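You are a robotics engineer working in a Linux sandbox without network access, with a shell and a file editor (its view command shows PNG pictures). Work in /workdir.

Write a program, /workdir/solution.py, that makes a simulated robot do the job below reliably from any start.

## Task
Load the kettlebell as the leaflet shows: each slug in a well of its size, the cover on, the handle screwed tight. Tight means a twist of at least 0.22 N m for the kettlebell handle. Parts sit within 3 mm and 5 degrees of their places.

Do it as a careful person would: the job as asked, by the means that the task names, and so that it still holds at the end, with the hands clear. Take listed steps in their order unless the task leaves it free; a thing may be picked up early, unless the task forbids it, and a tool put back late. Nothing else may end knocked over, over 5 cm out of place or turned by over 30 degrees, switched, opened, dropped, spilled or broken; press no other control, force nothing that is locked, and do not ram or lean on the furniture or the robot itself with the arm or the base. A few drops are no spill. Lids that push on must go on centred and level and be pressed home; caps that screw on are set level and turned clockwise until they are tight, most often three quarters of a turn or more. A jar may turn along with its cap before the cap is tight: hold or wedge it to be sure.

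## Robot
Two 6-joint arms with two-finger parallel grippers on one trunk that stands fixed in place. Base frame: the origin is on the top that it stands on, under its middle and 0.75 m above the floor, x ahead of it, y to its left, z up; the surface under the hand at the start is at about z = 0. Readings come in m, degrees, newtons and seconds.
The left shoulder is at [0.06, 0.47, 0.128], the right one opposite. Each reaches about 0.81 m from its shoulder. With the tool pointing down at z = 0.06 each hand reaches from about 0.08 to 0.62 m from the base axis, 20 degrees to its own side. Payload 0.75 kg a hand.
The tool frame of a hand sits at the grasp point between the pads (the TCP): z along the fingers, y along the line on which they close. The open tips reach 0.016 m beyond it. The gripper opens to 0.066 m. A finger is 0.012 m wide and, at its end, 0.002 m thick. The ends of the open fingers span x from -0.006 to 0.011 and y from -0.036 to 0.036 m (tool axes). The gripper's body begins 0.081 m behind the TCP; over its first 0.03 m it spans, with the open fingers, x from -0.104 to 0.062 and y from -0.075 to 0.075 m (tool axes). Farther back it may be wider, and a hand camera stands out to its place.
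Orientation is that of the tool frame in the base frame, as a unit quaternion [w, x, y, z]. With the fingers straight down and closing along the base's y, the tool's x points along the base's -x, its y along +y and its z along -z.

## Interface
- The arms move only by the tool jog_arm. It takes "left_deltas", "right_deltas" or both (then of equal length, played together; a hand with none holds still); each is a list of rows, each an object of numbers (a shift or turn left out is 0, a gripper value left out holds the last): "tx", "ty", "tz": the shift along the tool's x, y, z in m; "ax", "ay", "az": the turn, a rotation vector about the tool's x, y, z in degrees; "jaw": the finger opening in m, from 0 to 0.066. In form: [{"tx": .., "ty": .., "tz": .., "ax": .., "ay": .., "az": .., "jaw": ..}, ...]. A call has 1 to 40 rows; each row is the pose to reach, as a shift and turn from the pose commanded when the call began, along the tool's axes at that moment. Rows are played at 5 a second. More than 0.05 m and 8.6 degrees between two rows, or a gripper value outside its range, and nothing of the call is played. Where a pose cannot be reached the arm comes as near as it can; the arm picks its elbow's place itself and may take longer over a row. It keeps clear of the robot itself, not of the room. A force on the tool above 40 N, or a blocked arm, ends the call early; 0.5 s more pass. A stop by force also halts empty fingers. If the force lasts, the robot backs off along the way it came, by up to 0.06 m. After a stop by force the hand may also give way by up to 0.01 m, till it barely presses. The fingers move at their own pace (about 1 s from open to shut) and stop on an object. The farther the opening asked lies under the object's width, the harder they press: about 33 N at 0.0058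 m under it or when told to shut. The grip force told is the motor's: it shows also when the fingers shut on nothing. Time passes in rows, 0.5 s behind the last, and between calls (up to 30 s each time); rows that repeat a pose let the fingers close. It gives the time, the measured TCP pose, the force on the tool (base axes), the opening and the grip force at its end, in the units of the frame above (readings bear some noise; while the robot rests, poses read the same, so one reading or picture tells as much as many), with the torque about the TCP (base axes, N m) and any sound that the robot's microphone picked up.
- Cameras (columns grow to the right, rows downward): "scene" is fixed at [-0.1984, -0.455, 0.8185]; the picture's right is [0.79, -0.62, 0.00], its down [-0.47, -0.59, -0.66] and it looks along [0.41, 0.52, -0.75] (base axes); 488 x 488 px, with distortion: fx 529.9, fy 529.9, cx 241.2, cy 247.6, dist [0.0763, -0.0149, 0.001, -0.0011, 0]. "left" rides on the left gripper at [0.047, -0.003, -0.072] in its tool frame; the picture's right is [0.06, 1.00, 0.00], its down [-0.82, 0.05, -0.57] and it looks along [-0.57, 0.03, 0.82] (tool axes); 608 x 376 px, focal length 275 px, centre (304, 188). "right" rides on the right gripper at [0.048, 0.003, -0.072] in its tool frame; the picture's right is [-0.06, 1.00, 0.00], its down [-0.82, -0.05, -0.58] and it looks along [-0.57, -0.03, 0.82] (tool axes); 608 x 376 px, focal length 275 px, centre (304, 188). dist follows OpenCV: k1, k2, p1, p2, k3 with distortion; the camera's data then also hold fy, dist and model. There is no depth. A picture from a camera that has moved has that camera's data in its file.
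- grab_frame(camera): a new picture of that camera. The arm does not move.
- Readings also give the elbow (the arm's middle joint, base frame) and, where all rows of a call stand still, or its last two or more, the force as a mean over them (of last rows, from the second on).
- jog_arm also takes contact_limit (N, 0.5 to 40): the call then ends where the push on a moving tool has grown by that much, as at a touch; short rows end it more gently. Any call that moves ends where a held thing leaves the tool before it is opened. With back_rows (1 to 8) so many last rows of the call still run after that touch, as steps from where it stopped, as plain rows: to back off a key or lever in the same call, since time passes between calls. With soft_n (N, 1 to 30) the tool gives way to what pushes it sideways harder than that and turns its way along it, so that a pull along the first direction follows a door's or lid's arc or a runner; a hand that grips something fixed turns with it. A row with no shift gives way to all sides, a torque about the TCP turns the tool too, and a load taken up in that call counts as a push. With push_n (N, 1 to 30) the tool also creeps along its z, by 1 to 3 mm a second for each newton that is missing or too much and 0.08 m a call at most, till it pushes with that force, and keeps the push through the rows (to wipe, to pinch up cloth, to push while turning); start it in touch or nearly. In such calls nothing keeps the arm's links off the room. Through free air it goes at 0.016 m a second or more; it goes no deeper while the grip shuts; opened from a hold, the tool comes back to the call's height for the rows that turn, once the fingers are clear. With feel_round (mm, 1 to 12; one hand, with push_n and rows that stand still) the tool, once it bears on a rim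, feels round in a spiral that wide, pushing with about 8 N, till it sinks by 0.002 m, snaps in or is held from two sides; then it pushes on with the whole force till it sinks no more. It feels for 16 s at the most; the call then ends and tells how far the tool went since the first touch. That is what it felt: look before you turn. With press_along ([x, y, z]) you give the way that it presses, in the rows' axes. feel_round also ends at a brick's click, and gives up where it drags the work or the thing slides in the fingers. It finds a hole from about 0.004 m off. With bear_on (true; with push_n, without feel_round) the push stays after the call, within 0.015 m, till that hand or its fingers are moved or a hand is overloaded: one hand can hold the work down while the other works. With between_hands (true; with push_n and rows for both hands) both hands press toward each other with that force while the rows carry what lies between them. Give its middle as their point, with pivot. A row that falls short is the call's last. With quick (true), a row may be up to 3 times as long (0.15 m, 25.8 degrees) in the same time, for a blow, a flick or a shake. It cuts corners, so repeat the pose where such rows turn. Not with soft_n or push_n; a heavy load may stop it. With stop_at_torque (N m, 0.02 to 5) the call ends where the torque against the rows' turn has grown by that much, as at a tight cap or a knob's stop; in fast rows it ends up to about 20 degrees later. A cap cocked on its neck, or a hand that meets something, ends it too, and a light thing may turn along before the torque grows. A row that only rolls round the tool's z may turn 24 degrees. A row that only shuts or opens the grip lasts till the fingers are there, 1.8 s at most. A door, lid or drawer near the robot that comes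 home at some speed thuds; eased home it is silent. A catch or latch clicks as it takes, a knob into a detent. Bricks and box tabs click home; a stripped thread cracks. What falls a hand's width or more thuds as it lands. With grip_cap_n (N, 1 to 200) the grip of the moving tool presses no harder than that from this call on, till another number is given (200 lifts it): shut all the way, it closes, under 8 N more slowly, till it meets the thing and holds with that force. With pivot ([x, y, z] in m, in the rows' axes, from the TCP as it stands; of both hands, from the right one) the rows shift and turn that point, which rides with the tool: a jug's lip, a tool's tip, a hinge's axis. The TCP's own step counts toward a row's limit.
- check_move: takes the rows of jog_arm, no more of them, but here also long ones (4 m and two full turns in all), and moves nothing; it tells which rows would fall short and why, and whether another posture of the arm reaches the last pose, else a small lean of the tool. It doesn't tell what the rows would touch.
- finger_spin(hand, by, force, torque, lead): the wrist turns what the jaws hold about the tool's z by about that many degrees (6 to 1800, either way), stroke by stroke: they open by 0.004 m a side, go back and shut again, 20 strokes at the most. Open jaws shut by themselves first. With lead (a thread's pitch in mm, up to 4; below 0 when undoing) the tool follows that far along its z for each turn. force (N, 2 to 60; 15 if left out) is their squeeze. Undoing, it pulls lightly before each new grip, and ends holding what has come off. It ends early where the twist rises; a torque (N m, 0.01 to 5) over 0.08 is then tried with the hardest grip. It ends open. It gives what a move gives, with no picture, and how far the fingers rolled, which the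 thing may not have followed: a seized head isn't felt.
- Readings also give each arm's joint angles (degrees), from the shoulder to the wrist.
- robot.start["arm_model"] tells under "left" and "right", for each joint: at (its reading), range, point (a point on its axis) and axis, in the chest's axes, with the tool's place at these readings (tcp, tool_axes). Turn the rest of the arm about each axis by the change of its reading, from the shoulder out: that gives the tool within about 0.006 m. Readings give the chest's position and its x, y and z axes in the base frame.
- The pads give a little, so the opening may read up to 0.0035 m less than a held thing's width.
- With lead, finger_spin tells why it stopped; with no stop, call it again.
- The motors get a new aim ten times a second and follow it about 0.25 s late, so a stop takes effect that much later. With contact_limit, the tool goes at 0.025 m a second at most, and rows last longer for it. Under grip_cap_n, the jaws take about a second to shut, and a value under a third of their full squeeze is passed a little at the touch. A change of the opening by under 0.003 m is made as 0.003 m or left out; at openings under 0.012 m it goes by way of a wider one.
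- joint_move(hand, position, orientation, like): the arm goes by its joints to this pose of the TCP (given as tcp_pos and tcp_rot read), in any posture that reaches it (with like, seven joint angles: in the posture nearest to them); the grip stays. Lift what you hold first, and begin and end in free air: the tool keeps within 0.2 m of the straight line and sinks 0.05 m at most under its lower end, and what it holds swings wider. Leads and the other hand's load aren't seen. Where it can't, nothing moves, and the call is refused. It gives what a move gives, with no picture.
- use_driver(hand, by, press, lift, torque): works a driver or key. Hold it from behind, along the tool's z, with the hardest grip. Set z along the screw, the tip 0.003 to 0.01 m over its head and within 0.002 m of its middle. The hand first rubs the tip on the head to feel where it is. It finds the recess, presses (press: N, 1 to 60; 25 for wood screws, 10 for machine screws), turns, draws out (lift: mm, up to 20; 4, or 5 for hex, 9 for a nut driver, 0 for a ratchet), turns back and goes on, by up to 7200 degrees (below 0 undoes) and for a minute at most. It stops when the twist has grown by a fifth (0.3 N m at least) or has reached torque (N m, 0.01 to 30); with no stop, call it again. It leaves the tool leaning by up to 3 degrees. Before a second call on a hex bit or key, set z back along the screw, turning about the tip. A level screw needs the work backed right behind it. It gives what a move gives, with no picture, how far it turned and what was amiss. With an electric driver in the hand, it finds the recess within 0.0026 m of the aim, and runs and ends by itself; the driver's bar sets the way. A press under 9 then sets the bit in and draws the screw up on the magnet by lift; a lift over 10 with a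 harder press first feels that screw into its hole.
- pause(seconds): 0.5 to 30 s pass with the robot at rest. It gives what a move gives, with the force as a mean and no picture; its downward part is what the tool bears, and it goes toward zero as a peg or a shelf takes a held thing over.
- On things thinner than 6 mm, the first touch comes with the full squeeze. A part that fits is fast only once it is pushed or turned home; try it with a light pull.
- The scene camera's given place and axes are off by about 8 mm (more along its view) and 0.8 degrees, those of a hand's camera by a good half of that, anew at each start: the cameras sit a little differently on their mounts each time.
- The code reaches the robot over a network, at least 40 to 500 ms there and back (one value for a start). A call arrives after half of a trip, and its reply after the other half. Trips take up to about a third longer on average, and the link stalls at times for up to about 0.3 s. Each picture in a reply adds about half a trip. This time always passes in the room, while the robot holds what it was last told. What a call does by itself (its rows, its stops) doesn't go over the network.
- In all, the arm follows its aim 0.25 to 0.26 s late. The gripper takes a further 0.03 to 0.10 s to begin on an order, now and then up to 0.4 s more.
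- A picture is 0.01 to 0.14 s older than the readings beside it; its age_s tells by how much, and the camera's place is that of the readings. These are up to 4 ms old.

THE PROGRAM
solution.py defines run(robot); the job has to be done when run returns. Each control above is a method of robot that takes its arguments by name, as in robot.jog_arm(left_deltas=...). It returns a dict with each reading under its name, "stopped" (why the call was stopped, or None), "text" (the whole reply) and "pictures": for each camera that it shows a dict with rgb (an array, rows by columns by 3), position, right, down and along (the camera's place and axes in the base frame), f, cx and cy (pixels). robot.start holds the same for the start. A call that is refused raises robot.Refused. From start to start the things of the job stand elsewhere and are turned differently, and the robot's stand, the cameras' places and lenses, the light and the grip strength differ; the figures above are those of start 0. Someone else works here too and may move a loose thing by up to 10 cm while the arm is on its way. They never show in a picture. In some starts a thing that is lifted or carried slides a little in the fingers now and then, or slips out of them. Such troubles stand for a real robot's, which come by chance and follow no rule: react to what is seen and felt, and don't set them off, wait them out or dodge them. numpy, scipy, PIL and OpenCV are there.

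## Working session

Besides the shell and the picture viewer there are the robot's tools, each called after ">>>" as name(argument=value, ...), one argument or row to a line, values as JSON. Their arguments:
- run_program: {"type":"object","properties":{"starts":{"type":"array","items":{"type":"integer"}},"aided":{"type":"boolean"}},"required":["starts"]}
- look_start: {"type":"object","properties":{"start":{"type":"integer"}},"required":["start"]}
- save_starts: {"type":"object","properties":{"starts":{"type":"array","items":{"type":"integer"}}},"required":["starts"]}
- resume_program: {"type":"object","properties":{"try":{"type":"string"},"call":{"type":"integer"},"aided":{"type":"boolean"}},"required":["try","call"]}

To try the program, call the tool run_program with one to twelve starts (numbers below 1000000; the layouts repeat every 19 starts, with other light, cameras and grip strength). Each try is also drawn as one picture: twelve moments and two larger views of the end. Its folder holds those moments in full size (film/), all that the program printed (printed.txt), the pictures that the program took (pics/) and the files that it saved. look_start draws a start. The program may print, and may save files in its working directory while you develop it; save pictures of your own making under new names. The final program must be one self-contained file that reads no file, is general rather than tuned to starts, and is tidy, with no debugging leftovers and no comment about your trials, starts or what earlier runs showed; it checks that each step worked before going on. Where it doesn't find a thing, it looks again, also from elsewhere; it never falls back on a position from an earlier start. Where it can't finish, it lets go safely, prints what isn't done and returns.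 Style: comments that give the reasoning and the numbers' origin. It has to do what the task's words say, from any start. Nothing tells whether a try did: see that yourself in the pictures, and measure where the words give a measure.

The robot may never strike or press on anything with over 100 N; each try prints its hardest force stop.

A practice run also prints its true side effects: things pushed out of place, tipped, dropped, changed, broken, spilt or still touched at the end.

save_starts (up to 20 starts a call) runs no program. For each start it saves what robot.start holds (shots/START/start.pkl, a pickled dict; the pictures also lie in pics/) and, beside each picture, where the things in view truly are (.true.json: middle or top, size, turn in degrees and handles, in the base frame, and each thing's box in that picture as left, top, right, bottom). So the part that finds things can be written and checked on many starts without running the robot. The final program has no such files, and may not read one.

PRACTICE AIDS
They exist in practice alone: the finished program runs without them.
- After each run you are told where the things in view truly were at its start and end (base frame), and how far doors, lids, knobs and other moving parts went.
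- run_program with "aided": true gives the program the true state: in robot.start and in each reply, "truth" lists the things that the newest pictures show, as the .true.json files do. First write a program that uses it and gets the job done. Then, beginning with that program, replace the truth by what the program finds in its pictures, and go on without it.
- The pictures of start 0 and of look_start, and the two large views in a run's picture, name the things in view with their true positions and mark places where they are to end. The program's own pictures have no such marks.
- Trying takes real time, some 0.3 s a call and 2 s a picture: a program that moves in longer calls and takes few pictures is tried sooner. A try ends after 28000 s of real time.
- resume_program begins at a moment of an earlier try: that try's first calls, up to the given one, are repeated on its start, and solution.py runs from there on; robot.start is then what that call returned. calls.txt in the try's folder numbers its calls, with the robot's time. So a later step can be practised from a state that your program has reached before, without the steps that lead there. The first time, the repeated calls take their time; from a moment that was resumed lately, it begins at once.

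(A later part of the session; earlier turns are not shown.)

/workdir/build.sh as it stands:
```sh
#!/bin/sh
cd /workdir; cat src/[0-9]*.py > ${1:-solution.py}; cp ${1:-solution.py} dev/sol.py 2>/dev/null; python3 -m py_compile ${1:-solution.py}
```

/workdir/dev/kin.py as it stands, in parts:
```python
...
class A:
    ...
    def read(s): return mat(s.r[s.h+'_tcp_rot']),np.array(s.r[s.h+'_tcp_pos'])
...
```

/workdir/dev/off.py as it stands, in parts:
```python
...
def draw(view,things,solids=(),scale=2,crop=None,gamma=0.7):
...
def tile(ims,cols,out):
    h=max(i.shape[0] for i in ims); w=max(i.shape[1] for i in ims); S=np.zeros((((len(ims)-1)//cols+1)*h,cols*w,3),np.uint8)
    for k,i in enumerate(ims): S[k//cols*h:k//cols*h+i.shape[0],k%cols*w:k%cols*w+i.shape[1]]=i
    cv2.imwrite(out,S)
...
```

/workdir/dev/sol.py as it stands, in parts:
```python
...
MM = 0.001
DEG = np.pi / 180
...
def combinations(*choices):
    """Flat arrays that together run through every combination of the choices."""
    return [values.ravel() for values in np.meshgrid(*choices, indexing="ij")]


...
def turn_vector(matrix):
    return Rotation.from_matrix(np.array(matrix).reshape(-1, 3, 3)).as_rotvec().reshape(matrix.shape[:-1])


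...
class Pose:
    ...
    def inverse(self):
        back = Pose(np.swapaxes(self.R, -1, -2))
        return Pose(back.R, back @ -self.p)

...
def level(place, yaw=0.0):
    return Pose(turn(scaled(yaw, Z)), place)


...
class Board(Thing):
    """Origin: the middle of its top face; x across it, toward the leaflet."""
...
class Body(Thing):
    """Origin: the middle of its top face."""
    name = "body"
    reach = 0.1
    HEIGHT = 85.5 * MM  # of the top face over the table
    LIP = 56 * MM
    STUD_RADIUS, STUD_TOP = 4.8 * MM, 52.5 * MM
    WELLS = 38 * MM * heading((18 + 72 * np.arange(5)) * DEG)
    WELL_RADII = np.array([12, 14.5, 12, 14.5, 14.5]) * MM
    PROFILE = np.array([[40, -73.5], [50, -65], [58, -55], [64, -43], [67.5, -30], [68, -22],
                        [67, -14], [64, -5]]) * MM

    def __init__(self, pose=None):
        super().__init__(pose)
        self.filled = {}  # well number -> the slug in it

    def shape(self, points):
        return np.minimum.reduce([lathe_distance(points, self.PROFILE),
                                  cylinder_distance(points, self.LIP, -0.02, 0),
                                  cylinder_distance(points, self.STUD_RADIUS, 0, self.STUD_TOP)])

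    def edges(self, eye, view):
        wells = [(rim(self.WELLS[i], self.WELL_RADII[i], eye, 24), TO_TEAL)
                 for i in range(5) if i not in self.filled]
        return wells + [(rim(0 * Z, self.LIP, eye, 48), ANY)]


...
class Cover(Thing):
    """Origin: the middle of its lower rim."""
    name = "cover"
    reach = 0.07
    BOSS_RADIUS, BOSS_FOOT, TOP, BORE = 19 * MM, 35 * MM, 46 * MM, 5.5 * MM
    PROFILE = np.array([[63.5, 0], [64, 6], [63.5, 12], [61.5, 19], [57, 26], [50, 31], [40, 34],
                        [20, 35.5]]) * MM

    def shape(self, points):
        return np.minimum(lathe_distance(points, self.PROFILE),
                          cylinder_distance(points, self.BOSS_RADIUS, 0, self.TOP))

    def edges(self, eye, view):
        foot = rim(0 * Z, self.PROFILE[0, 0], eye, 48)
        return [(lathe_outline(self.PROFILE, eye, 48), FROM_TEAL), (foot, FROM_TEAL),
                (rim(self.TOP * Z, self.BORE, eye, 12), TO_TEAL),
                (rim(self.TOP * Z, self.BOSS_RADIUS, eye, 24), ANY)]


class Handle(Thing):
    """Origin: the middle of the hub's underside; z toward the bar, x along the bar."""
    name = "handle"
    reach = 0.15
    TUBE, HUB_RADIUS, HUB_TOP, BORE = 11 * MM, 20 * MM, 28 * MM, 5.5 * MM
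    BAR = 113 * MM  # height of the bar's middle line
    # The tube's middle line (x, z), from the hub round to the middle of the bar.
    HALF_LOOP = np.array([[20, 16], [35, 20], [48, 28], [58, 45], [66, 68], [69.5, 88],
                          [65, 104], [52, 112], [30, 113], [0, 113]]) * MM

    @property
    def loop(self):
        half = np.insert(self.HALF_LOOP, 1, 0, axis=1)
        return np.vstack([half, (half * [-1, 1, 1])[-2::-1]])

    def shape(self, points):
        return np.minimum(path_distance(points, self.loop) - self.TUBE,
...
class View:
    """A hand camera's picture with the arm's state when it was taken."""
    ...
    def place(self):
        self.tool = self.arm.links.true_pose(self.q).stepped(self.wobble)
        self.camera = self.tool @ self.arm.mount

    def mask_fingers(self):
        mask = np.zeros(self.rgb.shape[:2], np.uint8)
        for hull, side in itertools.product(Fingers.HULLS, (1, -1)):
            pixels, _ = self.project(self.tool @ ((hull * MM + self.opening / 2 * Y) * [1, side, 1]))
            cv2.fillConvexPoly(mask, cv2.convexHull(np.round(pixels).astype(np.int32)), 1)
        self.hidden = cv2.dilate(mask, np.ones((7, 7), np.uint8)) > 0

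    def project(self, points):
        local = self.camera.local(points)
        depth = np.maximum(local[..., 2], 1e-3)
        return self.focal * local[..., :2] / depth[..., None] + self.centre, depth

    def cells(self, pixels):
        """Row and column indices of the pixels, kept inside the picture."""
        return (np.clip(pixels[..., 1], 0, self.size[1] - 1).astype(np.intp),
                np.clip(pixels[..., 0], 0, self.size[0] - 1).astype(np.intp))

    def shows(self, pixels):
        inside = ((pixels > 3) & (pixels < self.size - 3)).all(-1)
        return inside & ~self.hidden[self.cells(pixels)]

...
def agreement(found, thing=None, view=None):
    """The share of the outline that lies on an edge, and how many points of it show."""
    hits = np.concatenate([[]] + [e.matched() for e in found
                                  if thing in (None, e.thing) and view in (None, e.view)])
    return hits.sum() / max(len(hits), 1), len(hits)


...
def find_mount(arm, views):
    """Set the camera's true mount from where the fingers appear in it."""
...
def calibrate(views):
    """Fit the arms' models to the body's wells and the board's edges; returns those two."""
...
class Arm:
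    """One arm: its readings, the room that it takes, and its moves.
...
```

>>> run_program(
  starts=[20,23,24,26,30,31,32,33,34,37],
  aided=true,
)

```text
start 20: the program ran to its end; ended at 79 s after 52 calls; force stops 0; side effects: none; picture: runs/008_start20/film.png
truly, at the start (base frame, m): kettlebell body middle [0.223, 0.0, 0.075], turned -96.0 degrees; thick steel slug middle [0.326, 0.295, 0.014], turned 177.0 degrees; thin brass slug middle [0.252, 0.273, 0.034], turned -109.0 degrees; thick steel slug middle [0.258, 0.185, 0.046], turned -118.0 degrees; thick steel slug middle [0.374, 0.049, 0.046], turned -65.0 degrees; thin brass slug middle [0.324, 0.033, 0.046], turned -53.0 degrees; kettlebell cover middle [0.183, -0.249, 0.035], turned 121.0 degrees; kettlebell handle middle [0.341, -0.183, 0.029], turned -117.0 degrees; kettlebell board middle [0.263, -0.004, 0.011], turned -96.0 degrees; kettlebell leaflet middle [0.521, -0.03, 0.133], turned -96.0 degrees; red gym shorts middle [0.467, 0.441, 0.032], its own corners (two of the hem, then the upper outer ends) [[0.425, 0.453, 0.001], [0.424, 0.33, 0.002], [0.529, 0.318, 0.006], [0.565, 0.443, 0.002]], the middle of its top edge [0.488, 0.364, 0.001], 18% lying open
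truly, at the end (base frame, m): kettlebell body middle [0.223, 0.0, 0.075], turned -96.0 degrees; thick steel slug middle [0.326, 0.295, 0.014], turned 177.0 degrees; thin brass slug middle [0.252, 0.273, 0.034], turned -109.0 degrees; thick steel slug middle [0.258, 0.185, 0.046], turned -118.0 degrees; thick steel slug middle [0.374, 0.049, 0.046], turned -65.0 degrees; thin brass slug middle [0.324, 0.033, 0.046], turned -53.0 degrees; kettlebell cover middle [0.183, -0.249, 0.035], turned 121.0 degrees; kettlebell handle middle [0.341, -0.183, 0.029], turned -117.0 degrees; red gym shorts middle [0.467, 0.441, 0.032], its own corners (two of the hem, then the upper outer ends) [[0.425, 0.453, 0.001], [0.424, 0.33, 0.002], [0.529, 0.318, 0.006], [0.565, 0.443, 0.002]], the middle of its top edge [0.488, 0.364, 0.001], 18% lying open

start 23: the program ran to its end; ended at 82 s after 52 calls; force stops 0; side effects: none; picture: runs/008_start23/film.png
truly, at the start (base frame, m): kettlebell body middle [0.259, 0.044, 0.075], turned -169.0 degrees; thick steel slug middle [0.052, 0.264, 0.014], turned -87.0 degrees; thin brass slug middle [0.125, 0.077, 0.046], turned -95.0 degrees; thick steel slug middle [0.224, 0.228, 0.046], turned -88.0 degrees; thick steel slug middle [0.245, -0.084, 0.046], turned 175.0 degrees; thin brass slug middle [0.396, -0.158, 0.011], turned -108.0 degrees; kettlebell cover middle [0.123, -0.149, 0.035], turned 82.0 degrees; kettlebell handle middle [0.3, -0.135, 0.074], turned -88.0 degrees; kettlebell board middle [0.225, 0.028, 0.011], turned -88.0 degrees; kettlebell leaflet middle [0.508, -0.013, 0.133], turned -81.0 degrees
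truly, at the end (base frame, m): kettlebell body middle [0.259, 0.044, 0.075], turned -169.0 degrees; thick steel slug middle [0.052, 0.264, 0.014], turned -87.0 degrees; thin brass slug middle [0.125, 0.077, 0.046], turned -95.0 degrees; thick steel slug middle [0.224, 0.228, 0.046], turned -88.0 degrees; thick steel slug middle [0.245, -0.084, 0.046], turned 175.0 degrees; thin brass slug middle [0.396, -0.158, 0.011], turned -108.0 degrees; kettlebell cover middle [0.123, -0.149, 0.035], turned 82.0 degrees; kettlebell handle middle [0.3, -0.135, 0.074], turned -88.0 degrees; red gym shorts middle [0.342, 0.48, 0.032], its own corners (two of the hem, then the upper outer ends) [[0.299, 0.484, 0.001], [0.32, 0.362, 0.002], [0.426, 0.37, 0.006], [0.438, 0.5, 0.002]], the middle of its top edge [0.377, 0.408, 0.001], 18% lying open

start 24: the program ran to its end; ended at 97 s after 52 calls; force stops 0; side effects: none; picture: runs/008_start24/film.png
truly, at the start (base frame, m): kettlebell body middle [0.295, -0.007, 0.075], turned -97.0 degrees; thick steel slug middle [0.227, 0.277, 0.034], turned 70.0 degrees; thin brass slug middle [0.278, 0.252, 0.046], turned 112.0 degrees; thick steel slug middle [0.45, 0.038, 0.046], turned -30.0 degrees; thick steel slug middle [0.493, -0.071, 0.014], turned -97.0 degrees; thin brass slug middle [0.372, 0.08, 0.046], turned -102.0 degrees; kettlebell cover middle [0.217, -0.199, 0.035], turned 136.0 degrees; kettlebell handle middle [0.384, -0.184, 0.074], turned -97.0 degrees; kettlebell board middle [0.335, -0.012, 0.011], turned -97.0 degrees; kettlebell leaflet middle [0.628, -0.032, 0.133], turned -94.0 degrees; red gym shorts middle [0.547, 0.429, 0.032], its own corners (two of the hem, then the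 upper outer ends) [[0.505, 0.442, 0.001], [0.501, 0.318, 0.002], [0.607, 0.304, 0.006], [0.645, 0.43, 0.002]], the middle of its top edge [0.567, 0.352, 0.001], 18% lying open
truly, at the end (base frame, m): kettlebell body middle [0.295, -0.007, 0.075], turned -97.0 degrees; thick steel slug middle [0.227, 0.277, 0.034], turned 70.0 degrees; thin brass slug middle [0.278, 0.252, 0.046], turned 112.0 degrees; thick steel slug middle [0.45, 0.038, 0.046], turned -30.0 degrees; thick steel slug middle [0.493, -0.071, 0.014], turned -97.0 degrees; thin brass slug middle [0.372, 0.08, 0.046], turned -102.0 degrees; kettlebell cover middle [0.217, -0.199, 0.035], turned 136.0 degrees; kettlebell handle middle [0.384, -0.184, 0.074], turned -97.0 degrees; red gym shorts middle [0.547, 0.429, 0.032], its own corners (two of the hem, then the upper outer ends) [[0.505, 0.442, 0.001], [0.501, 0.318, 0.002], [0.607, 0.304, 0.006], [0.645, 0.43, 0.002]], the middle of its top edge [0.567, 0.352, 0.001], 18% lying open

start 26: the program ran to its end; ended at 94 s after 52 calls; force stops 0; side effects: none; picture: runs/008_start26/film.png
truly, at the start (base frame, m): kettlebell body middle [0.324, -0.036, 0.075], turned 78.0 degrees; thick steel slug middle [0.308, 0.259, 0.014], turned -174.0 degrees; thin brass slug middle [0.105, 0.191, 0.011], turned 94.0 degrees; thick steel slug middle [0.411, 0.139, 0.046], turned -178.0 degrees; thick steel slug middle [0.401, 0.084, 0.046], turned -116.0 degrees; thin brass slug middle [0.238, 0.122, 0.046], turned -107.0 degrees; kettlebell cover middle [0.14, -0.23, 0.034], turned -19.0 degrees; kettlebell handle middle [0.334, -0.248, 0.029], turned 19.0 degrees; kettlebell board middle [0.28, -0.045, 0.011],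 turned -91.0 degrees; kettlebell leaflet middle [0.534, -0.04, 0.133], turned -90.0 degrees; red gym shorts middle [0.429, 0.422, 0.032], its own corners (two of the hem, then the upper outer ends) [[0.385, 0.43, 0.001], [0.398, 0.307, 0.002], [0.504, 0.307, 0.006], [0.526, 0.436, 0.002]], the middle of its top edge [0.458, 0.348, 0.001], 18% lying open
truly, at the end (base frame, m): kettlebell body middle [0.324, -0.036, 0.075], turned 78.0 degrees; thick steel slug middle [0.308, 0.259, 0.014], turned -174.0 degrees; thin brass slug middle [0.105, 0.191, 0.011], turned 94.0 degrees; thick steel slug middle [0.411, 0.139, 0.046], turned -178.0 degrees; thick steel slug middle [0.401, 0.084, 0.046], turned -116.0 degrees; thin brass slug middle [0.238, 0.122, 0.046], turned -107.0 degrees; kettlebell cover middle [0.14, -0.23, 0.034], turned -19.0 degrees; kettlebell handle middle [0.334, -0.248, 0.029], turned 19.0 degrees; red gym shorts middle [0.429, 0.422, 0.032], its own corners (two of the hem, then the upper outer ends) [[0.385, 0.43, 0.001], [0.398, 0.307, 0.002], [0.504, 0.307, 0.006], [0.526, 0.436, 0.002]], the middle of its top edge [0.458, 0.348, 0.001], 18% lying open

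start 30: the program ran to its end; ended at 85 s after 52 calls; force stops 0; side effects: none; picture: runs/008_start30/film.png
truly, at the start (base frame, m): kettlebell body middle [0.292, 0.001, 0.075], turned -91.0 degrees; thick steel slug middle [0.265, -0.116, 0.046], turned 176.0 degrees; thin brass slug middle [0.158, 0.207, 0.011], turned -93.0 degrees; thick steel slug middle [0.409, -0.088, 0.046], turned -9.0 degrees; thick steel slug middle [0.313, 0.111, 0.046], turned 15.0 degrees; thin brass slug middle [0.391, -0.016, 0.046], turned -19.0 degrees; kettlebell cover middle [0.231, -0.234, 0.033], turned -70.0 degrees; kettlebell handle middle [0.451, 0.06, 0.031], turned 91.0 degrees; kettlebell board middle [0.332, 0.0, 0.011], turned -91.0 degrees; kettlebell leaflet middle [0.592, -0.004, 0.133], turned -91.0 degrees; red gym shorts middle [0.481, 0.478, 0.032], its own corners (two of the hem, then the upper outer ends) [[0.438, 0.486, 0.001], [0.451, 0.363, 0.002], [0.557, 0.363, 0.006], [0.578, 0.492, 0.002]], the middle of its top edge [0.511, 0.404, 0.001], 18% lying open
truly, at the end (base frame, m): kettlebell body middle [0.292, 0.001, 0.075], turned -91.0 degrees; thick steel slug middle [0.265, -0.116, 0.046], turned 176.0 degrees; thin brass slug middle [0.158, 0.207, 0.011], turned -93.0 degrees; thick steel slug middle [0.409, -0.088, 0.046], turned -9.0 degrees; thick steel slug middle [0.313, 0.111, 0.046], turned 15.0 degrees; thin brass slug middle [0.391, -0.016, 0.046], turned -19.0 degrees; kettlebell cover middle [0.231, -0.234, 0.033], turned -70.0 degrees; kettlebell handle middle [0.451, 0.06, 0.031], turned 91.0 degrees; red gym shorts middle [0.481, 0.478, 0.032], its own corners (two of the hem, then the upper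 outer ends) [[0.438, 0.486, 0.001], [0.451, 0.363, 0.002], [0.557, 0.363, 0.006], [0.578, 0.492, 0.002]], the middle of its top edge [0.511, 0.404, 0.001], 18% lying open

start 31: the program ran to its end; ended at 84 s after 52 calls; force stops 0; side effects: none; picture: runs/008_start31/film.png
truly, at the start (base frame, m): kettlebell body middle [0.318, -0.119, 0.075], turned 48.0 degrees; thick steel slug middle [0.088, 0.084, 0.014], turned 95.0 degrees; thin brass slug middle [0.152, 0.032, 0.046], turned -35.0 degrees; thick steel slug middle [0.255, 0.088, 0.046], turned -7.0 degrees; thick steel slug middle [0.331, 0.077, 0.046], turned -77.0 degrees; thin brass slug middle [0.388, 0.038, 0.046], turned -41.0 degrees; kettlebell cover middle [0.243, -0.356, 0.035], turned 77.0 degrees; kettlebell handle middle [0.382, -0.337, 0.025], turned 93.0 degrees; red gym shorts middle [0.434, 0.359, 0.032], its own corners (two of the hem, then the upper outer ends) [[0.39, 0.366, 0.001], [0.406, 0.243, 0.002], [0.512, 0.246, 0.006], [0.53, 0.376, 0.002]], the middle of its top edge [0.466, 0.286, 0.001], 18% lying open; kettlebell board middle [0.278, -0.121, 0.011], turned -90.0 degrees; kettlebell leaflet middle [0.55, -0.125, 0.133], turned -89.0 degrees
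truly, at the end (base frame, m): kettlebell body middle [0.318, -0.119, 0.075], turned 48.0 degrees; thick steel slug middle [0.088, 0.084, 0.014], turned 95.0 degrees; thin brass slug middle [0.152, 0.032, 0.046], turned -35.0 degrees; thick steel slug middle [0.255, 0.088, 0.046], turned -7.0 degrees; thick steel slug middle [0.331, 0.077, 0.046], turned -77.0 degrees; thin brass slug middle [0.388, 0.038, 0.046], turned -41.0 degrees; kettlebell cover middle [0.243, -0.356, 0.035], turned 77.0 degrees; kettlebell handle middle [0.382, -0.337, 0.025], turned 93.0 degrees; red gym shorts middle [0.434, 0.359, 0.032], its own corners (two of the hem, then the upper outer ends) [[0.39, 0.366, 0.001], [0.406, 0.243, 0.002], [0.512, 0.246, 0.006], [0.53, 0.376, 0.002]], the middle of its top edge [0.466, 0.286, 0.001], 18% lying open; kettlebell leaflet middle [0.55, -0.125, 0.133], turned -89.0 degrees

start 32: the program ran to its end; ended at 102 s after 52 calls; force stops 0; side effects: none; picture: runs/008_start32/film.png
truly, at the start (base frame, m): kettlebell body middle [0.21, 0.009, 0.075], turned -96.0 degrees; thick steel slug middle [0.066, -0.077, 0.014], turned 84.0 degrees; thin brass slug middle [0.17, 0.311, 0.011], turned -12.0 degrees; thick steel slug middle [0.383, 0.219, 0.046], turned 84.0 degrees; thick steel slug middle [0.314, 0.118, 0.046], turned -172.0 degrees; thin brass slug middle [0.337, 0.026, 0.046], turned 22.0 degrees; kettlebell cover middle [0.134, -0.233, 0.032], turned -36.0 degrees; kettlebell handle middle [0.304, -0.166, 0.074], turned -96.0 degrees; kettlebell leaflet middle [0.505, -0.023, 0.133], turned -96.0 degrees; kettlebell board middle [0.25, 0.005, 0.011], turned -96.0 degrees; red gym shorts middle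 [0.453, 0.45, 0.032], its own corners (two of the hem, then the upper outer ends) [[0.411, 0.463, 0.001], [0.41, 0.339, 0.002], [0.515, 0.327, 0.006], [0.551, 0.453, 0.002]], the middle of its top edge [0.474, 0.373, 0.001], 18% lying open
truly, at the end (base frame, m): kettlebell body middle [0.21, 0.009, 0.075], turned -96.0 degrees; thick steel slug middle [0.066, -0.077, 0.014], turned 84.0 degrees; thin brass slug middle [0.17, 0.311, 0.011], turned -12.0 degrees; thick steel slug middle [0.383, 0.219, 0.046], turned 84.0 degrees; thick steel slug middle [0.314, 0.118, 0.046], turned -172.0 degrees; thin brass slug middle [0.337, 0.026, 0.046], turned 22.0 degrees; kettlebell cover middle [0.134, -0.233, 0.032], turned -36.0 degrees; kettlebell handle middle [0.304, -0.166, 0.074], turned -96.0 degrees; red gym shorts middle [0.453, 0.45, 0.032], its own corners (two of the hem, then the upper outer ends) [[0.411, 0.463, 0.001], [0.41, 0.339, 0.002], [0.515, 0.327, 0.006], [0.551, 0.453, 0.002]], the middle of its top edge [0.474, 0.373, 0.001], 18% lying open

start 33: the program ran to its end; ended at 85 s after 52 calls; force stops 0; side effects: none; picture: runs/008_start33/film.png
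truly, at the start (base frame, m): kettlebell body middle [0.188, -0.019, 0.075], turned -95.0 degrees; thick steel slug middle [0.113, 0.14, 0.046], turned -37.0 degrees; thin brass slug middle [0.107, 0.241, 0.034], turned 134.0 degrees; thick steel slug middle [0.361, 0.104, 0.046], turned -44.0 degrees; thick steel slug middle [0.337, -0.194, 0.046], turned 46.0 degrees; thin brass slug middle [0.408, 0.156, 0.03], turned -162.0 degrees; kettlebell cover middle [0.207, -0.257, 0.035], turned -175.0 degrees; kettlebell handle middle [0.329, -0.079, 0.024], turned -107.0 degrees; kettlebell leaflet middle [0.493, -0.045, 0.133], turned -96.0 degrees; kettlebell board middle [0.228, -0.022, 0.011], turned -95.0 degrees; red gym shorts middle [0.424, 0.427, 0.032], its own corners (two of the hem, then the upper outer ends) [[0.382, 0.438, 0.001], [0.383, 0.314, 0.002], [0.488, 0.304, 0.006], [0.522, 0.431, 0.002]], the middle of its top edge [0.447, 0.35, 0.001], 18% lying open
truly, at the end (base frame, m): kettlebell body middle [0.188, -0.019, 0.075], turned -95.0 degrees; thick steel slug middle [0.113, 0.14, 0.046], turned -37.0 degrees; thin brass slug middle [0.107, 0.241, 0.034], turned 134.0 degrees; thick steel slug middle [0.361, 0.104, 0.046], turned -44.0 degrees; thick steel slug middle [0.337, -0.194, 0.046], turned 46.0 degrees; thin brass slug middle [0.408, 0.156, 0.03], turned -162.0 degrees; kettlebell cover middle [0.207, -0.257, 0.035], turned -175.0 degrees; kettlebell handle middle [0.329, -0.079, 0.024], turned -107.0 degrees; red gym shorts middle [0.424, 0.427, 0.032], its own corners (two of the hem, then the upper outer ends) [[0.382, 0.438, 0.001], [0.383, 0.314, 0.002], [0.488, 0.304, 0.006], [0.522, 0.431, 0.002]], the middle of its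 top edge [0.447, 0.35, 0.001], 18% lying open

start 34: the program ran to its end; ended at 80 s after 52 calls; force stops 0; side effects: none; picture: runs/008_start34/film.png
truly, at the start (base frame, m): kettlebell body middle [0.191, -0.013, 0.075], turned -93.0 degrees; thick steel slug middle [0.131, 0.15, 0.046], turned -18.0 degrees; thin brass slug middle [0.272, 0.285, 0.011], turned -2.0 degrees; thick steel slug middle [0.29, 0.19, 0.046], turned -21.0 degrees; thick steel slug middle [0.267, 0.138, 0.046], turned -147.0 degrees; thin brass slug middle [0.395, 0.065, 0.031], turned 121.0 degrees; kettlebell cover middle [0.177, -0.244, 0.035], turned 168.0 degrees; kettlebell handle middle [0.292, -0.183, 0.074], turned -93.0 degrees; kettlebell leaflet middle [0.494, -0.029, 0.133], turned -94.0 degrees; kettlebell board middle [0.231, -0.015, 0.011], turned -93.0 degrees; red gym shorts middle [0.411, 0.44, 0.032], its own corners (two of the hem, then the upper outer ends) [[0.369, 0.45, 0.001], [0.374, 0.326, 0.002], [0.48, 0.32, 0.006], [0.509, 0.448, 0.002]], the middle of its top edge [0.437, 0.364, 0.001], 18% lying open
truly, at the end (base frame, m): kettlebell body middle [0.191, -0.013, 0.075], turned -93.0 degrees; thick steel slug middle [0.131, 0.15, 0.046], turned -18.0 degrees; thin brass slug middle [0.272, 0.285, 0.011], turned -2.0 degrees; thick steel slug middle [0.29, 0.19, 0.046], turned -21.0 degrees; thick steel slug middle [0.267, 0.138, 0.046], turned -147.0 degrees; thin brass slug middle [0.395, 0.065, 0.031], turned 121.0 degrees; kettlebell cover middle [0.177, -0.244, 0.035], turned 168.0 degrees; kettlebell handle middle [0.292, -0.183, 0.074], turned -93.0 degrees; red gym shorts middle [0.411, 0.44, 0.032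], its own corners (two of the hem, then the upper outer ends) [[0.369, 0.45, 0.001], [0.374, 0.326, 0.002], [0.48, 0.32, 0.006], [0.509, 0.448, 0.002]], the middle of its top edge [0.437, 0.364, 0.001], 18% lying open

start 37: the program ran to its end; ended at 95 s after 52 calls; force stops 0; side effects: none; picture: runs/008_start37/film.png
truly, at the start (base frame, m): kettlebell body middle [0.211, -0.051, 0.075], turned -83.0 degrees; thick steel slug middle [0.163, 0.045, 0.046], turned 171.0 degrees; thin brass slug middle [0.11, 0.085, 0.046], turned 35.0 degrees; thick steel slug middle [0.306, 0.007, 0.046], turned 158.0 degrees; thick steel slug middle [0.22, 0.063, 0.046], turned 131.0 degrees; thin brass slug middle [0.205, 0.105, 0.046], turned -77.0 degrees; kettlebell cover middle [0.175, -0.233, 0.035], turned -117.0 degrees; kettlebell handle middle [0.359, -0.182, 0.028], turned 113.0 degrees; kettlebell board middle [0.25, -0.046, 0.011], turned -83.0 degrees; kettlebell leaflet middle [0.508, -0.015, 0.133], turned -83.0 degrees
truly, at the end (base frame, m): kettlebell body middle [0.211, -0.051, 0.075], turned -83.0 degrees; thick steel slug middle [0.163, 0.045, 0.046], turned 171.0 degrees; thin brass slug middle [0.11, 0.085, 0.046], turned 35.0 degrees; thick steel slug middle [0.306, 0.007, 0.046], turned 158.0 degrees; thick steel slug middle [0.22, 0.063, 0.046], turned 131.0 degrees; thin brass slug middle [0.205, 0.105, 0.046], turned -77.0 degrees; kettlebell cover middle [0.175, -0.233, 0.035], turned -117.0 degrees; kettlebell handle middle [0.359, -0.182, 0.028], turned 113.0 degrees; red gym shorts middle [0.352, 0.433, 0.032], its own corners (two of the hem, then the upper outer ends) [[0.308, 0.435, 0.001],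 [0.334, 0.314, 0.002], [0.439, 0.326, 0.006], [0.447, 0.456, 0.002]], the middle of its top edge [0.39, 0.362, 0.001], 18% lying open
```

```bash
cd /workdir && python3 - <<'E'
p='src/20_things.py'; s=open(p).read()
s=s.replace('''[[40, -73.5], [50, -65], [58, -55], [64, -43], [67.5, -30], [68, -22],
                        [67, -14], [64, -5]]''','''[[50, -73.5], [57, -66], [62, -57], [66.3, -44], [68, -30], [67.8, -22],
                        [66.7, -14], [64.1, -5]]''')
s=s.replace('''19 * MM, 35 * MM, 46 * MM, 5.5 * MM''','''19.5 * MM, 36.5 * MM, 45.5 * MM, 5.3 * MM''')
s=s.replace('''[[63.5, 0], [64, 6], [63.5, 12], [61.5, 19], [57, 26], [50, 31], [40, 34],
                        [20, 35.5]]''','''[[63.8, 0], [63.7, 6], [63.2, 14], [61.5, 22], [57.2, 28.7], [49.5, 33.2],
                        [40, 35.7], [20, 36.5]]''')
s=s.replace("11 * MM, 20 * MM, 28 * MM, 5.5 * MM","11.7 * MM, 20.3 * MM, 27 * MM, 5.3 * MM").replace("BAR = 113","BAR = 108")
s=s.replace('''[[20, 16], [35, 20], [48, 28], [58, 45], [66, 68], [69.5, 88],
                          [65, 104], [52, 112], [30, 113], [0, 113]]''','''[[19.7, 15.3], [33.3, 21.8], [45, 28.4], [58.4, 42], [63.3, 62.8], [65.5, 80],
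                          [62, 94], [52, 104.8], [30, 108.3], [0, 108]]''')
open(p,'w').write(s)
E
cat >> dev/off.py <<'E'
import glob,os
def survey(run):
    """calibrated views of a saved survey (calibration cached)"""
    d=glob.glob(f'/workdir/runs/{run}')[0]; start,log,g=pickle.load(open(d+'/survey.pkl','rb'))
    class Rb: pass
    Rb.start=start; arms={h:Arm(Rb,h) for h in ('left','right')}
    views=[View(arms[l['hand']],l['pic'],l['opening']) for l in log]
    T={}
    for l in log+[start,g]:
        for t in l.get('truth') or []: T[t['name'],tuple(np.round(t['centre'],2))]=t
    T=list(T.values())
    if os.path.exists(d+'/calib.pkl'):
        A,W,bp,op=pickle.load(open(d+'/calib.pkl','rb'))
        for h,(m,e) in A.items(): arms[h].mount,arms[h].links.error=m,e
        for v,w in zip(views,W): v.wobble=w; v.place(); v.mask_fingers()
        body,board=Body(bp),Board(op)
    else:
        for a in arms.values(): find_mount(a,[v for v in views if v.arm is a])
        body,board,f=calibrate(views); print(run,agreement(f,body),agreement(f,board))
        pickle.dump(({h:(a.mount,a.links.error) for h,a in arms.items()},[v.wobble for v in views],body.pose,board.pose),open(d+'/calib.pkl','wb'))
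    return arms,views,T,body,board
RUNS=[os.path.basename(os.path.dirname(p)) for p in sorted(glob.glob('/workdir/runs/*/survey.pkl'))]
E
./build.sh dev/sol.py; cd dev; OMP_NUM_THREADS=1 python3 - <<'E'
from off import *
for r in RUNS:
    arms,views,T,body,board=survey(r); TT={t['name']:t for t in T}
    print('   ',(body.pose.p-TT['kettlebell body']['centre'])[:2]/MM,(turn_vector(body.pose.R)[2]/DEG-TT['kettlebell body']['yaw']+180)%360-180,(board.pose.p-TT['kettlebell board']['centre'])[:2]/MM)
    log=pickle.load(open(f'/workdir/runs/{r}/survey.pkl','rb'))[1]; print('   drift',np.abs([l['q1']-l['q0'] for l in log]).max(0)/DEG,'miss',np.abs([l['goal']-l['q0'] for l in log]).max(0)/DEG)
arms,views,T,body,board=survey('008_start30')
tile([cv2.resize(draw(v,[body,board],scale=1,gamma=1),None,fx=.66,fy=.66,interpolation=cv2.INTER_AREA) for v in views],4,'/workdir/v/a.png')
E
```

```text
008_start20 (np.float64(0.893542757417103), 2292) (np.float64(0.7776904948939513), 1273)
    [-4.54  0.14] 0.03908952702437318 [-4.23 -0.17]
   drift [0.23 0.33 0.47 0.29 0.23 0.72] miss [1.7  0.99 0.96 1.88 0.83 2.6 ]
008_start23 (np.float64(0.7891332470892626), 2319) (np.float64(0.6573705179282868), 1255)
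    [-6.24 -2.61] -0.34797738410628654 [-6.23 -3.28]
   drift [0.36 0.24 0.33 0.39 0.41 0.41] miss [1.16 0.99 1.43 0.79 0.78 1.19]
008_start24 (np.float64(0.8716600963644328), 2283) (np.float64(0.7140439932318104), 1182)
    [-2.84 -3.42] -0.2746473705723247 [-2.92 -3.58]
   drift [0.26 0.21 0.31 0.46 0.36 0.34] miss [0.74 1.32 1.86 1.24 1.23 1.19]
008_start26 (np.float64(0.8864132809086938), 2289) (np.float64(0.7275775356244761), 1193)
    [-1.68 -0.11] 0.2344184679986938 [-1.62  0.42]
   drift [0.36 0.26 0.35 0.21 0.38 0.62] miss [0.97 0.97 1.04 0.95 1.15 1.35]
008_start30 (np.float64(0.8937472671622213), 2287) (np.float64(0.7218370883882149), 1154)
    [-7.52  0.32] 0.2501058813914767 [-7.11 -0.19]
   drift [0.36 0.24 0.31 0.35 0.53 0.4 ] miss [1.18 0.82 0.97 1.45 0.88 1.29]
008_start31 (np.float64(0.9186206896551724), 2175) (np.float64(0.7950889077053345), 1181)
    [ 0.22 -2.16] -0.07342850622310948 [ 0.41 -1.67]
   drift [0.28 0.2  0.28 0.3  0.49 0.42] miss [0.83 1.4  0.83 0.91 0.79 0.95]
008_start32 (np.float64(0.897497593840231), 2078) (np.float64(0.7587939698492462), 1194)
    [ 1.88 -6.24] 0.024107939152884228 [ 2.05 -5.96]
   drift [0.51 0.19 0.2  0.19 0.55 0.36] miss [1.65 1.25 0.92 1.45 0.92 2.33]
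008_start33 (np.float64(0.8973214285714286), 2240) (np.float64(0.7538461538461538), 1300)
    [-0.34 -0.59] -0.3761139020033397 [-0.39 -1.52]
   drift [0.35 0.34 0.39 0.54 0.45 0.79] miss [1.04 1.13 0.81 1.07 0.6  1.32]
008_start34 (np.float64(0.8814366075292082), 2311) (np.float64(0.8605577689243028), 1255)
    [3.7  2.55] 0.45845715905994666 [3.96 2.97]
   drift [0.32 0.35 0.46 0.46 0.37 0.78] miss [0.88 1.04 0.72 1.01 0.74 1.11]
008_start37 (np.float64(0.8772727272727273), 2200) (np.float64(0.7617529880478088), 1255)
    [-4.67 -0.01] -0.29044800547950445 [-3.91 -0.62]
   drift [0.55 0.24 0.45 0.35 0.41 0.45] miss [1.02 1.07 0.76 1.14 0.65 1.28]
```

View /workdir/v/a.png

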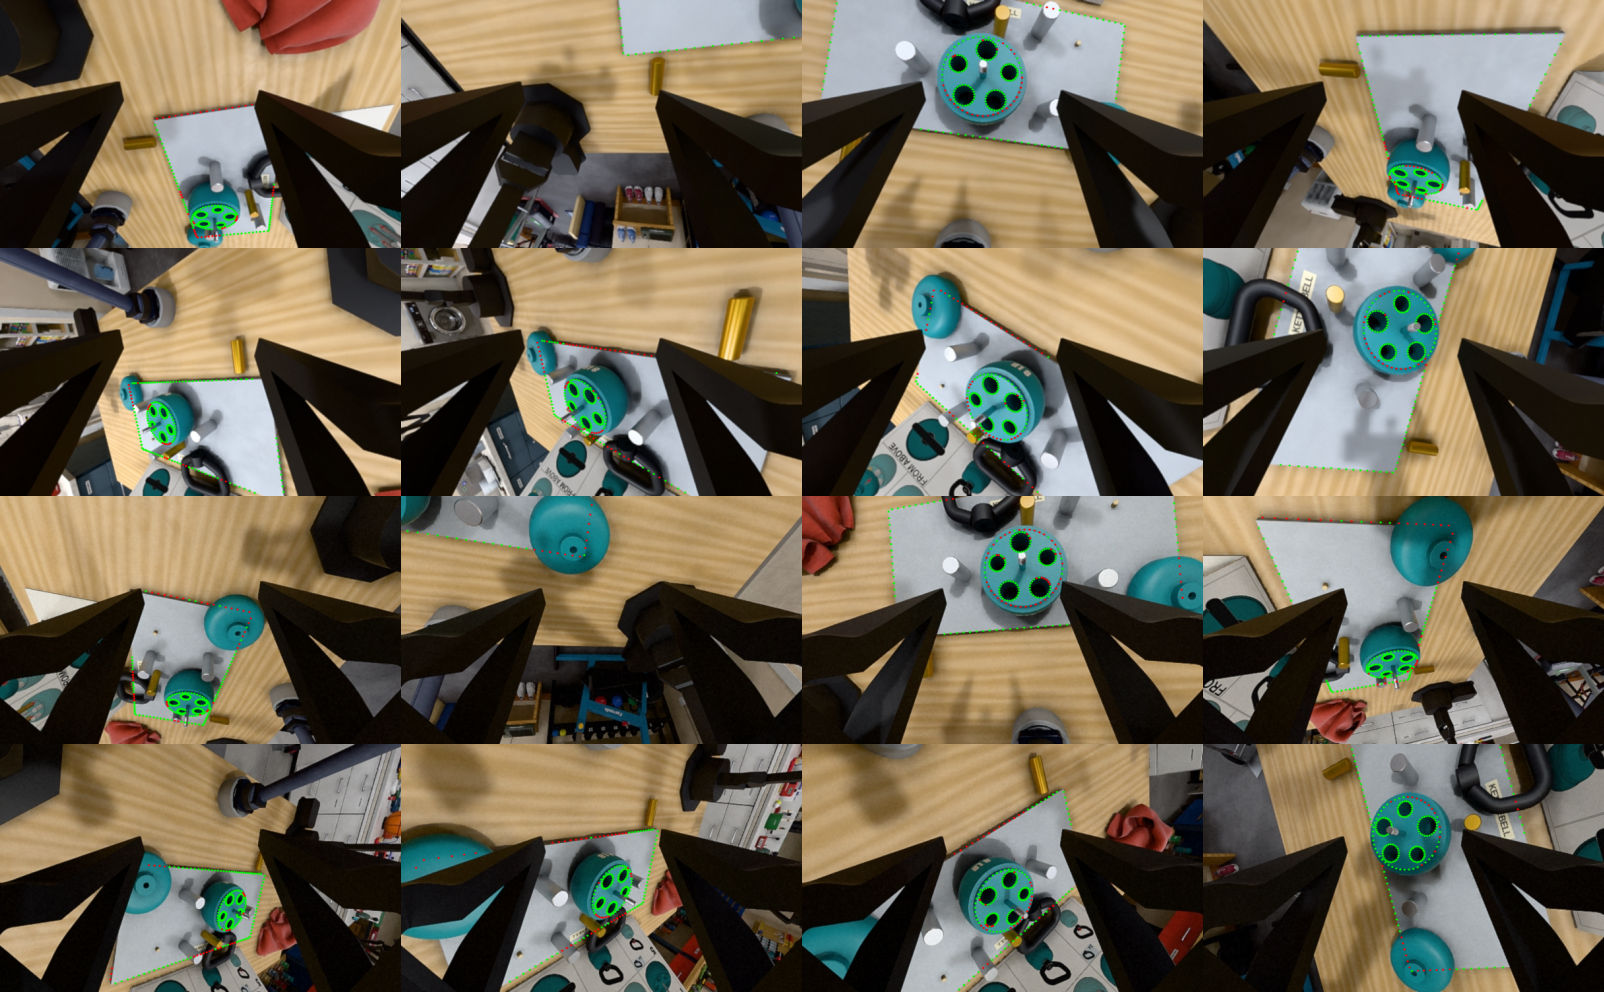

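```bash
cd /workdir/dev && cat >> off.py <<'E'
def gauge(T,body):
    b=[t for t in T if t['name']=='kettlebell body'][0]
    return body.pose@level(np.r_[b['centre'][:2],Body.HEIGHT],b['yaw']*DEG).inverse()
E
OMP_NUM_THREADS=1 python3 - <<'E'
from off import *
import collections
np.set_printoptions(precision=2)
for r in RUNS:
    arms,views,T,body,board=survey(r); G=gauge(T,body); D=collections.defaultdict(list); W=[]
    for a in arms.values():
        vs=[v for v in views if v.arm is a]
        x,y=combinations(np.linspace(-.12,.12,13),np.linspace(-.25,.25,26)); P=board.pose@np.c_[x,y,0*x]
        def col(P): return np.vstack([v.rgb[v.cells(u)][v.shows(u)&(d<0.5)] for v in vs for u,d in [v.project(P)]])
        white=np.median(col(P),0); W.append(white)
        D['wood'].append(col(board.pose@np.c_[-0.15+x*.1,y,0*x-.012])/white)
        for t in T:
            c=G@np.array(t['centre'])
            if 'slug' in t['name']: D[t['name'].split()[1]+('L' if t['tilt'] else '')].append(col(c+np.random.randn(20,3)*.004)/white)
            if 'cover' in t['name']: D['cover'].append(col(c+np.random.randn(20,3)*[.02,.02,.003])/white)
    s=f'{r[4:]} {np.round(W).astype(int).tolist()}'
    for k in sorted(D):
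        c=np.vstack(D[k]); w=(c[:,0]-c[:,2])/(c[:,0]+c[:,2]+0.05); s+=f' {k} w{np.percentile(w,[20,50,80])}'+(f'v{np.percentile(c.max(1),[15,50])}' if k[0] in 'sb' else '')
    print(s)
E
```

```text
start20 [[210, 200, 182], [189, 189, 177]] brass w[0.59 0.84 0.89]v[0.62 0.77] cover w[-0.52 -0.43 -0.32] steel w[0.02 0.04 0.07]v[0.7  0.76] steelL w[-0.02  0.05  0.09]v[0.91 1.08] wood w[0.2  0.25 0.28]
start23 [[158, 157, 150], [122, 128, 125]] brass w[0.78 0.86 0.9 ]v[0.8  0.88] brassL w[0.45 0.69 0.93]v[0.16 0.95] cover w[-0.65 -0.5  -0.41] steel w[0.01 0.03 0.05]v[0.58 0.72] steelL w[0.02 0.05 0.14]v[0.89 1.15] wood w[-0.38  0.28  0.34]
start24 [[151, 154, 162], [139, 150, 160]] brass w[0.7  0.84 0.89]v[0.67 0.8 ] cover w[-0.64 -0.53 -0.41] steel w[0.01 0.06 0.24]v[0.74 0.82] steelL w[0.01 0.04 0.07]v[0.09 1.11] wood w[0.23 0.28 0.31]
start26 [[179, 184, 178], [179, 198, 204]] brass w[0.67 0.78 0.83]v[0.7  0.76] brassL w[0.68 0.83 0.92]v[0.66 0.79] cover w[-0.66 -0.57 -0.48] steel w[-0.    0.01  0.04]v[0.65 0.7 ] steelL w[0.01 0.05 0.08]v[0.69 0.93] wood w[0.06 0.26 0.29]
start30 [[156, 168, 179], [135, 148, 155]] brass w[0.26 0.8  0.87]v[0.59 0.73] brassL w[0.72 0.86 0.91]v[0.68 0.82] cover w[-0.75 -0.66 -0.47] steel w[0.01 0.03 0.05]v[0.65 0.77] wood w[0.27 0.3  0.35]
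start31 [[208, 210, 208], [203, 205, 208]] brass w[0.73 0.8  0.85]v[0.71 0.78] cover w[-0.55 -0.44 -0.38] steel w[0.   0.02 0.06]v[0.71 0.77] steelL w[0.01 0.03 0.07]v[0.98 1.14] wood w[0.23 0.25 0.28]
start32 [[161, 162, 162], [145, 151, 157]] brass w[0.73 0.86 0.88]v[0.72 0.79] brassL w[0.57 0.7  0.91]v[0.81 1.17] cover w[-0.67 -0.53 -0.43] steel w[0.   0.02 0.05]v[0.72 0.77] steelL w[0.02 0.04 0.1 ]v[0.9  1.08] wood w[0.23 0.27 0.3 ]
start33 [[166, 178, 179], [133, 147, 152]] brass w[0.75 0.88 0.91]v[0.74 0.85] brassL w[0.48 0.74 0.89]v[0.83 1.07] cover w[-0.58 -0.46 -0.37] steel w[0.02 0.04 0.12]v[0.69 0.78] wood w[0.24 0.28 0.31]
start34 [[155, 155, 149], [139, 147, 148]] brassL w[0.6  0.81 0.92]v[0.85 1.1 ] cover w[-0.7 -0.5 -0.4] steel w[0.02 0.04 0.07]v[0.68 0.77] wood w[0.26 0.3  0.33]
start37 [[196, 201, 192], [147, 167, 167]] brass w[0.73 0.82 0.88]v[0.76 0.84] cover w[-0.57 -0.46 -0.34] steel w[0.   0.03 0.06]v[0.63 0.76] wood w[-0.18  0.27  0.31]
```

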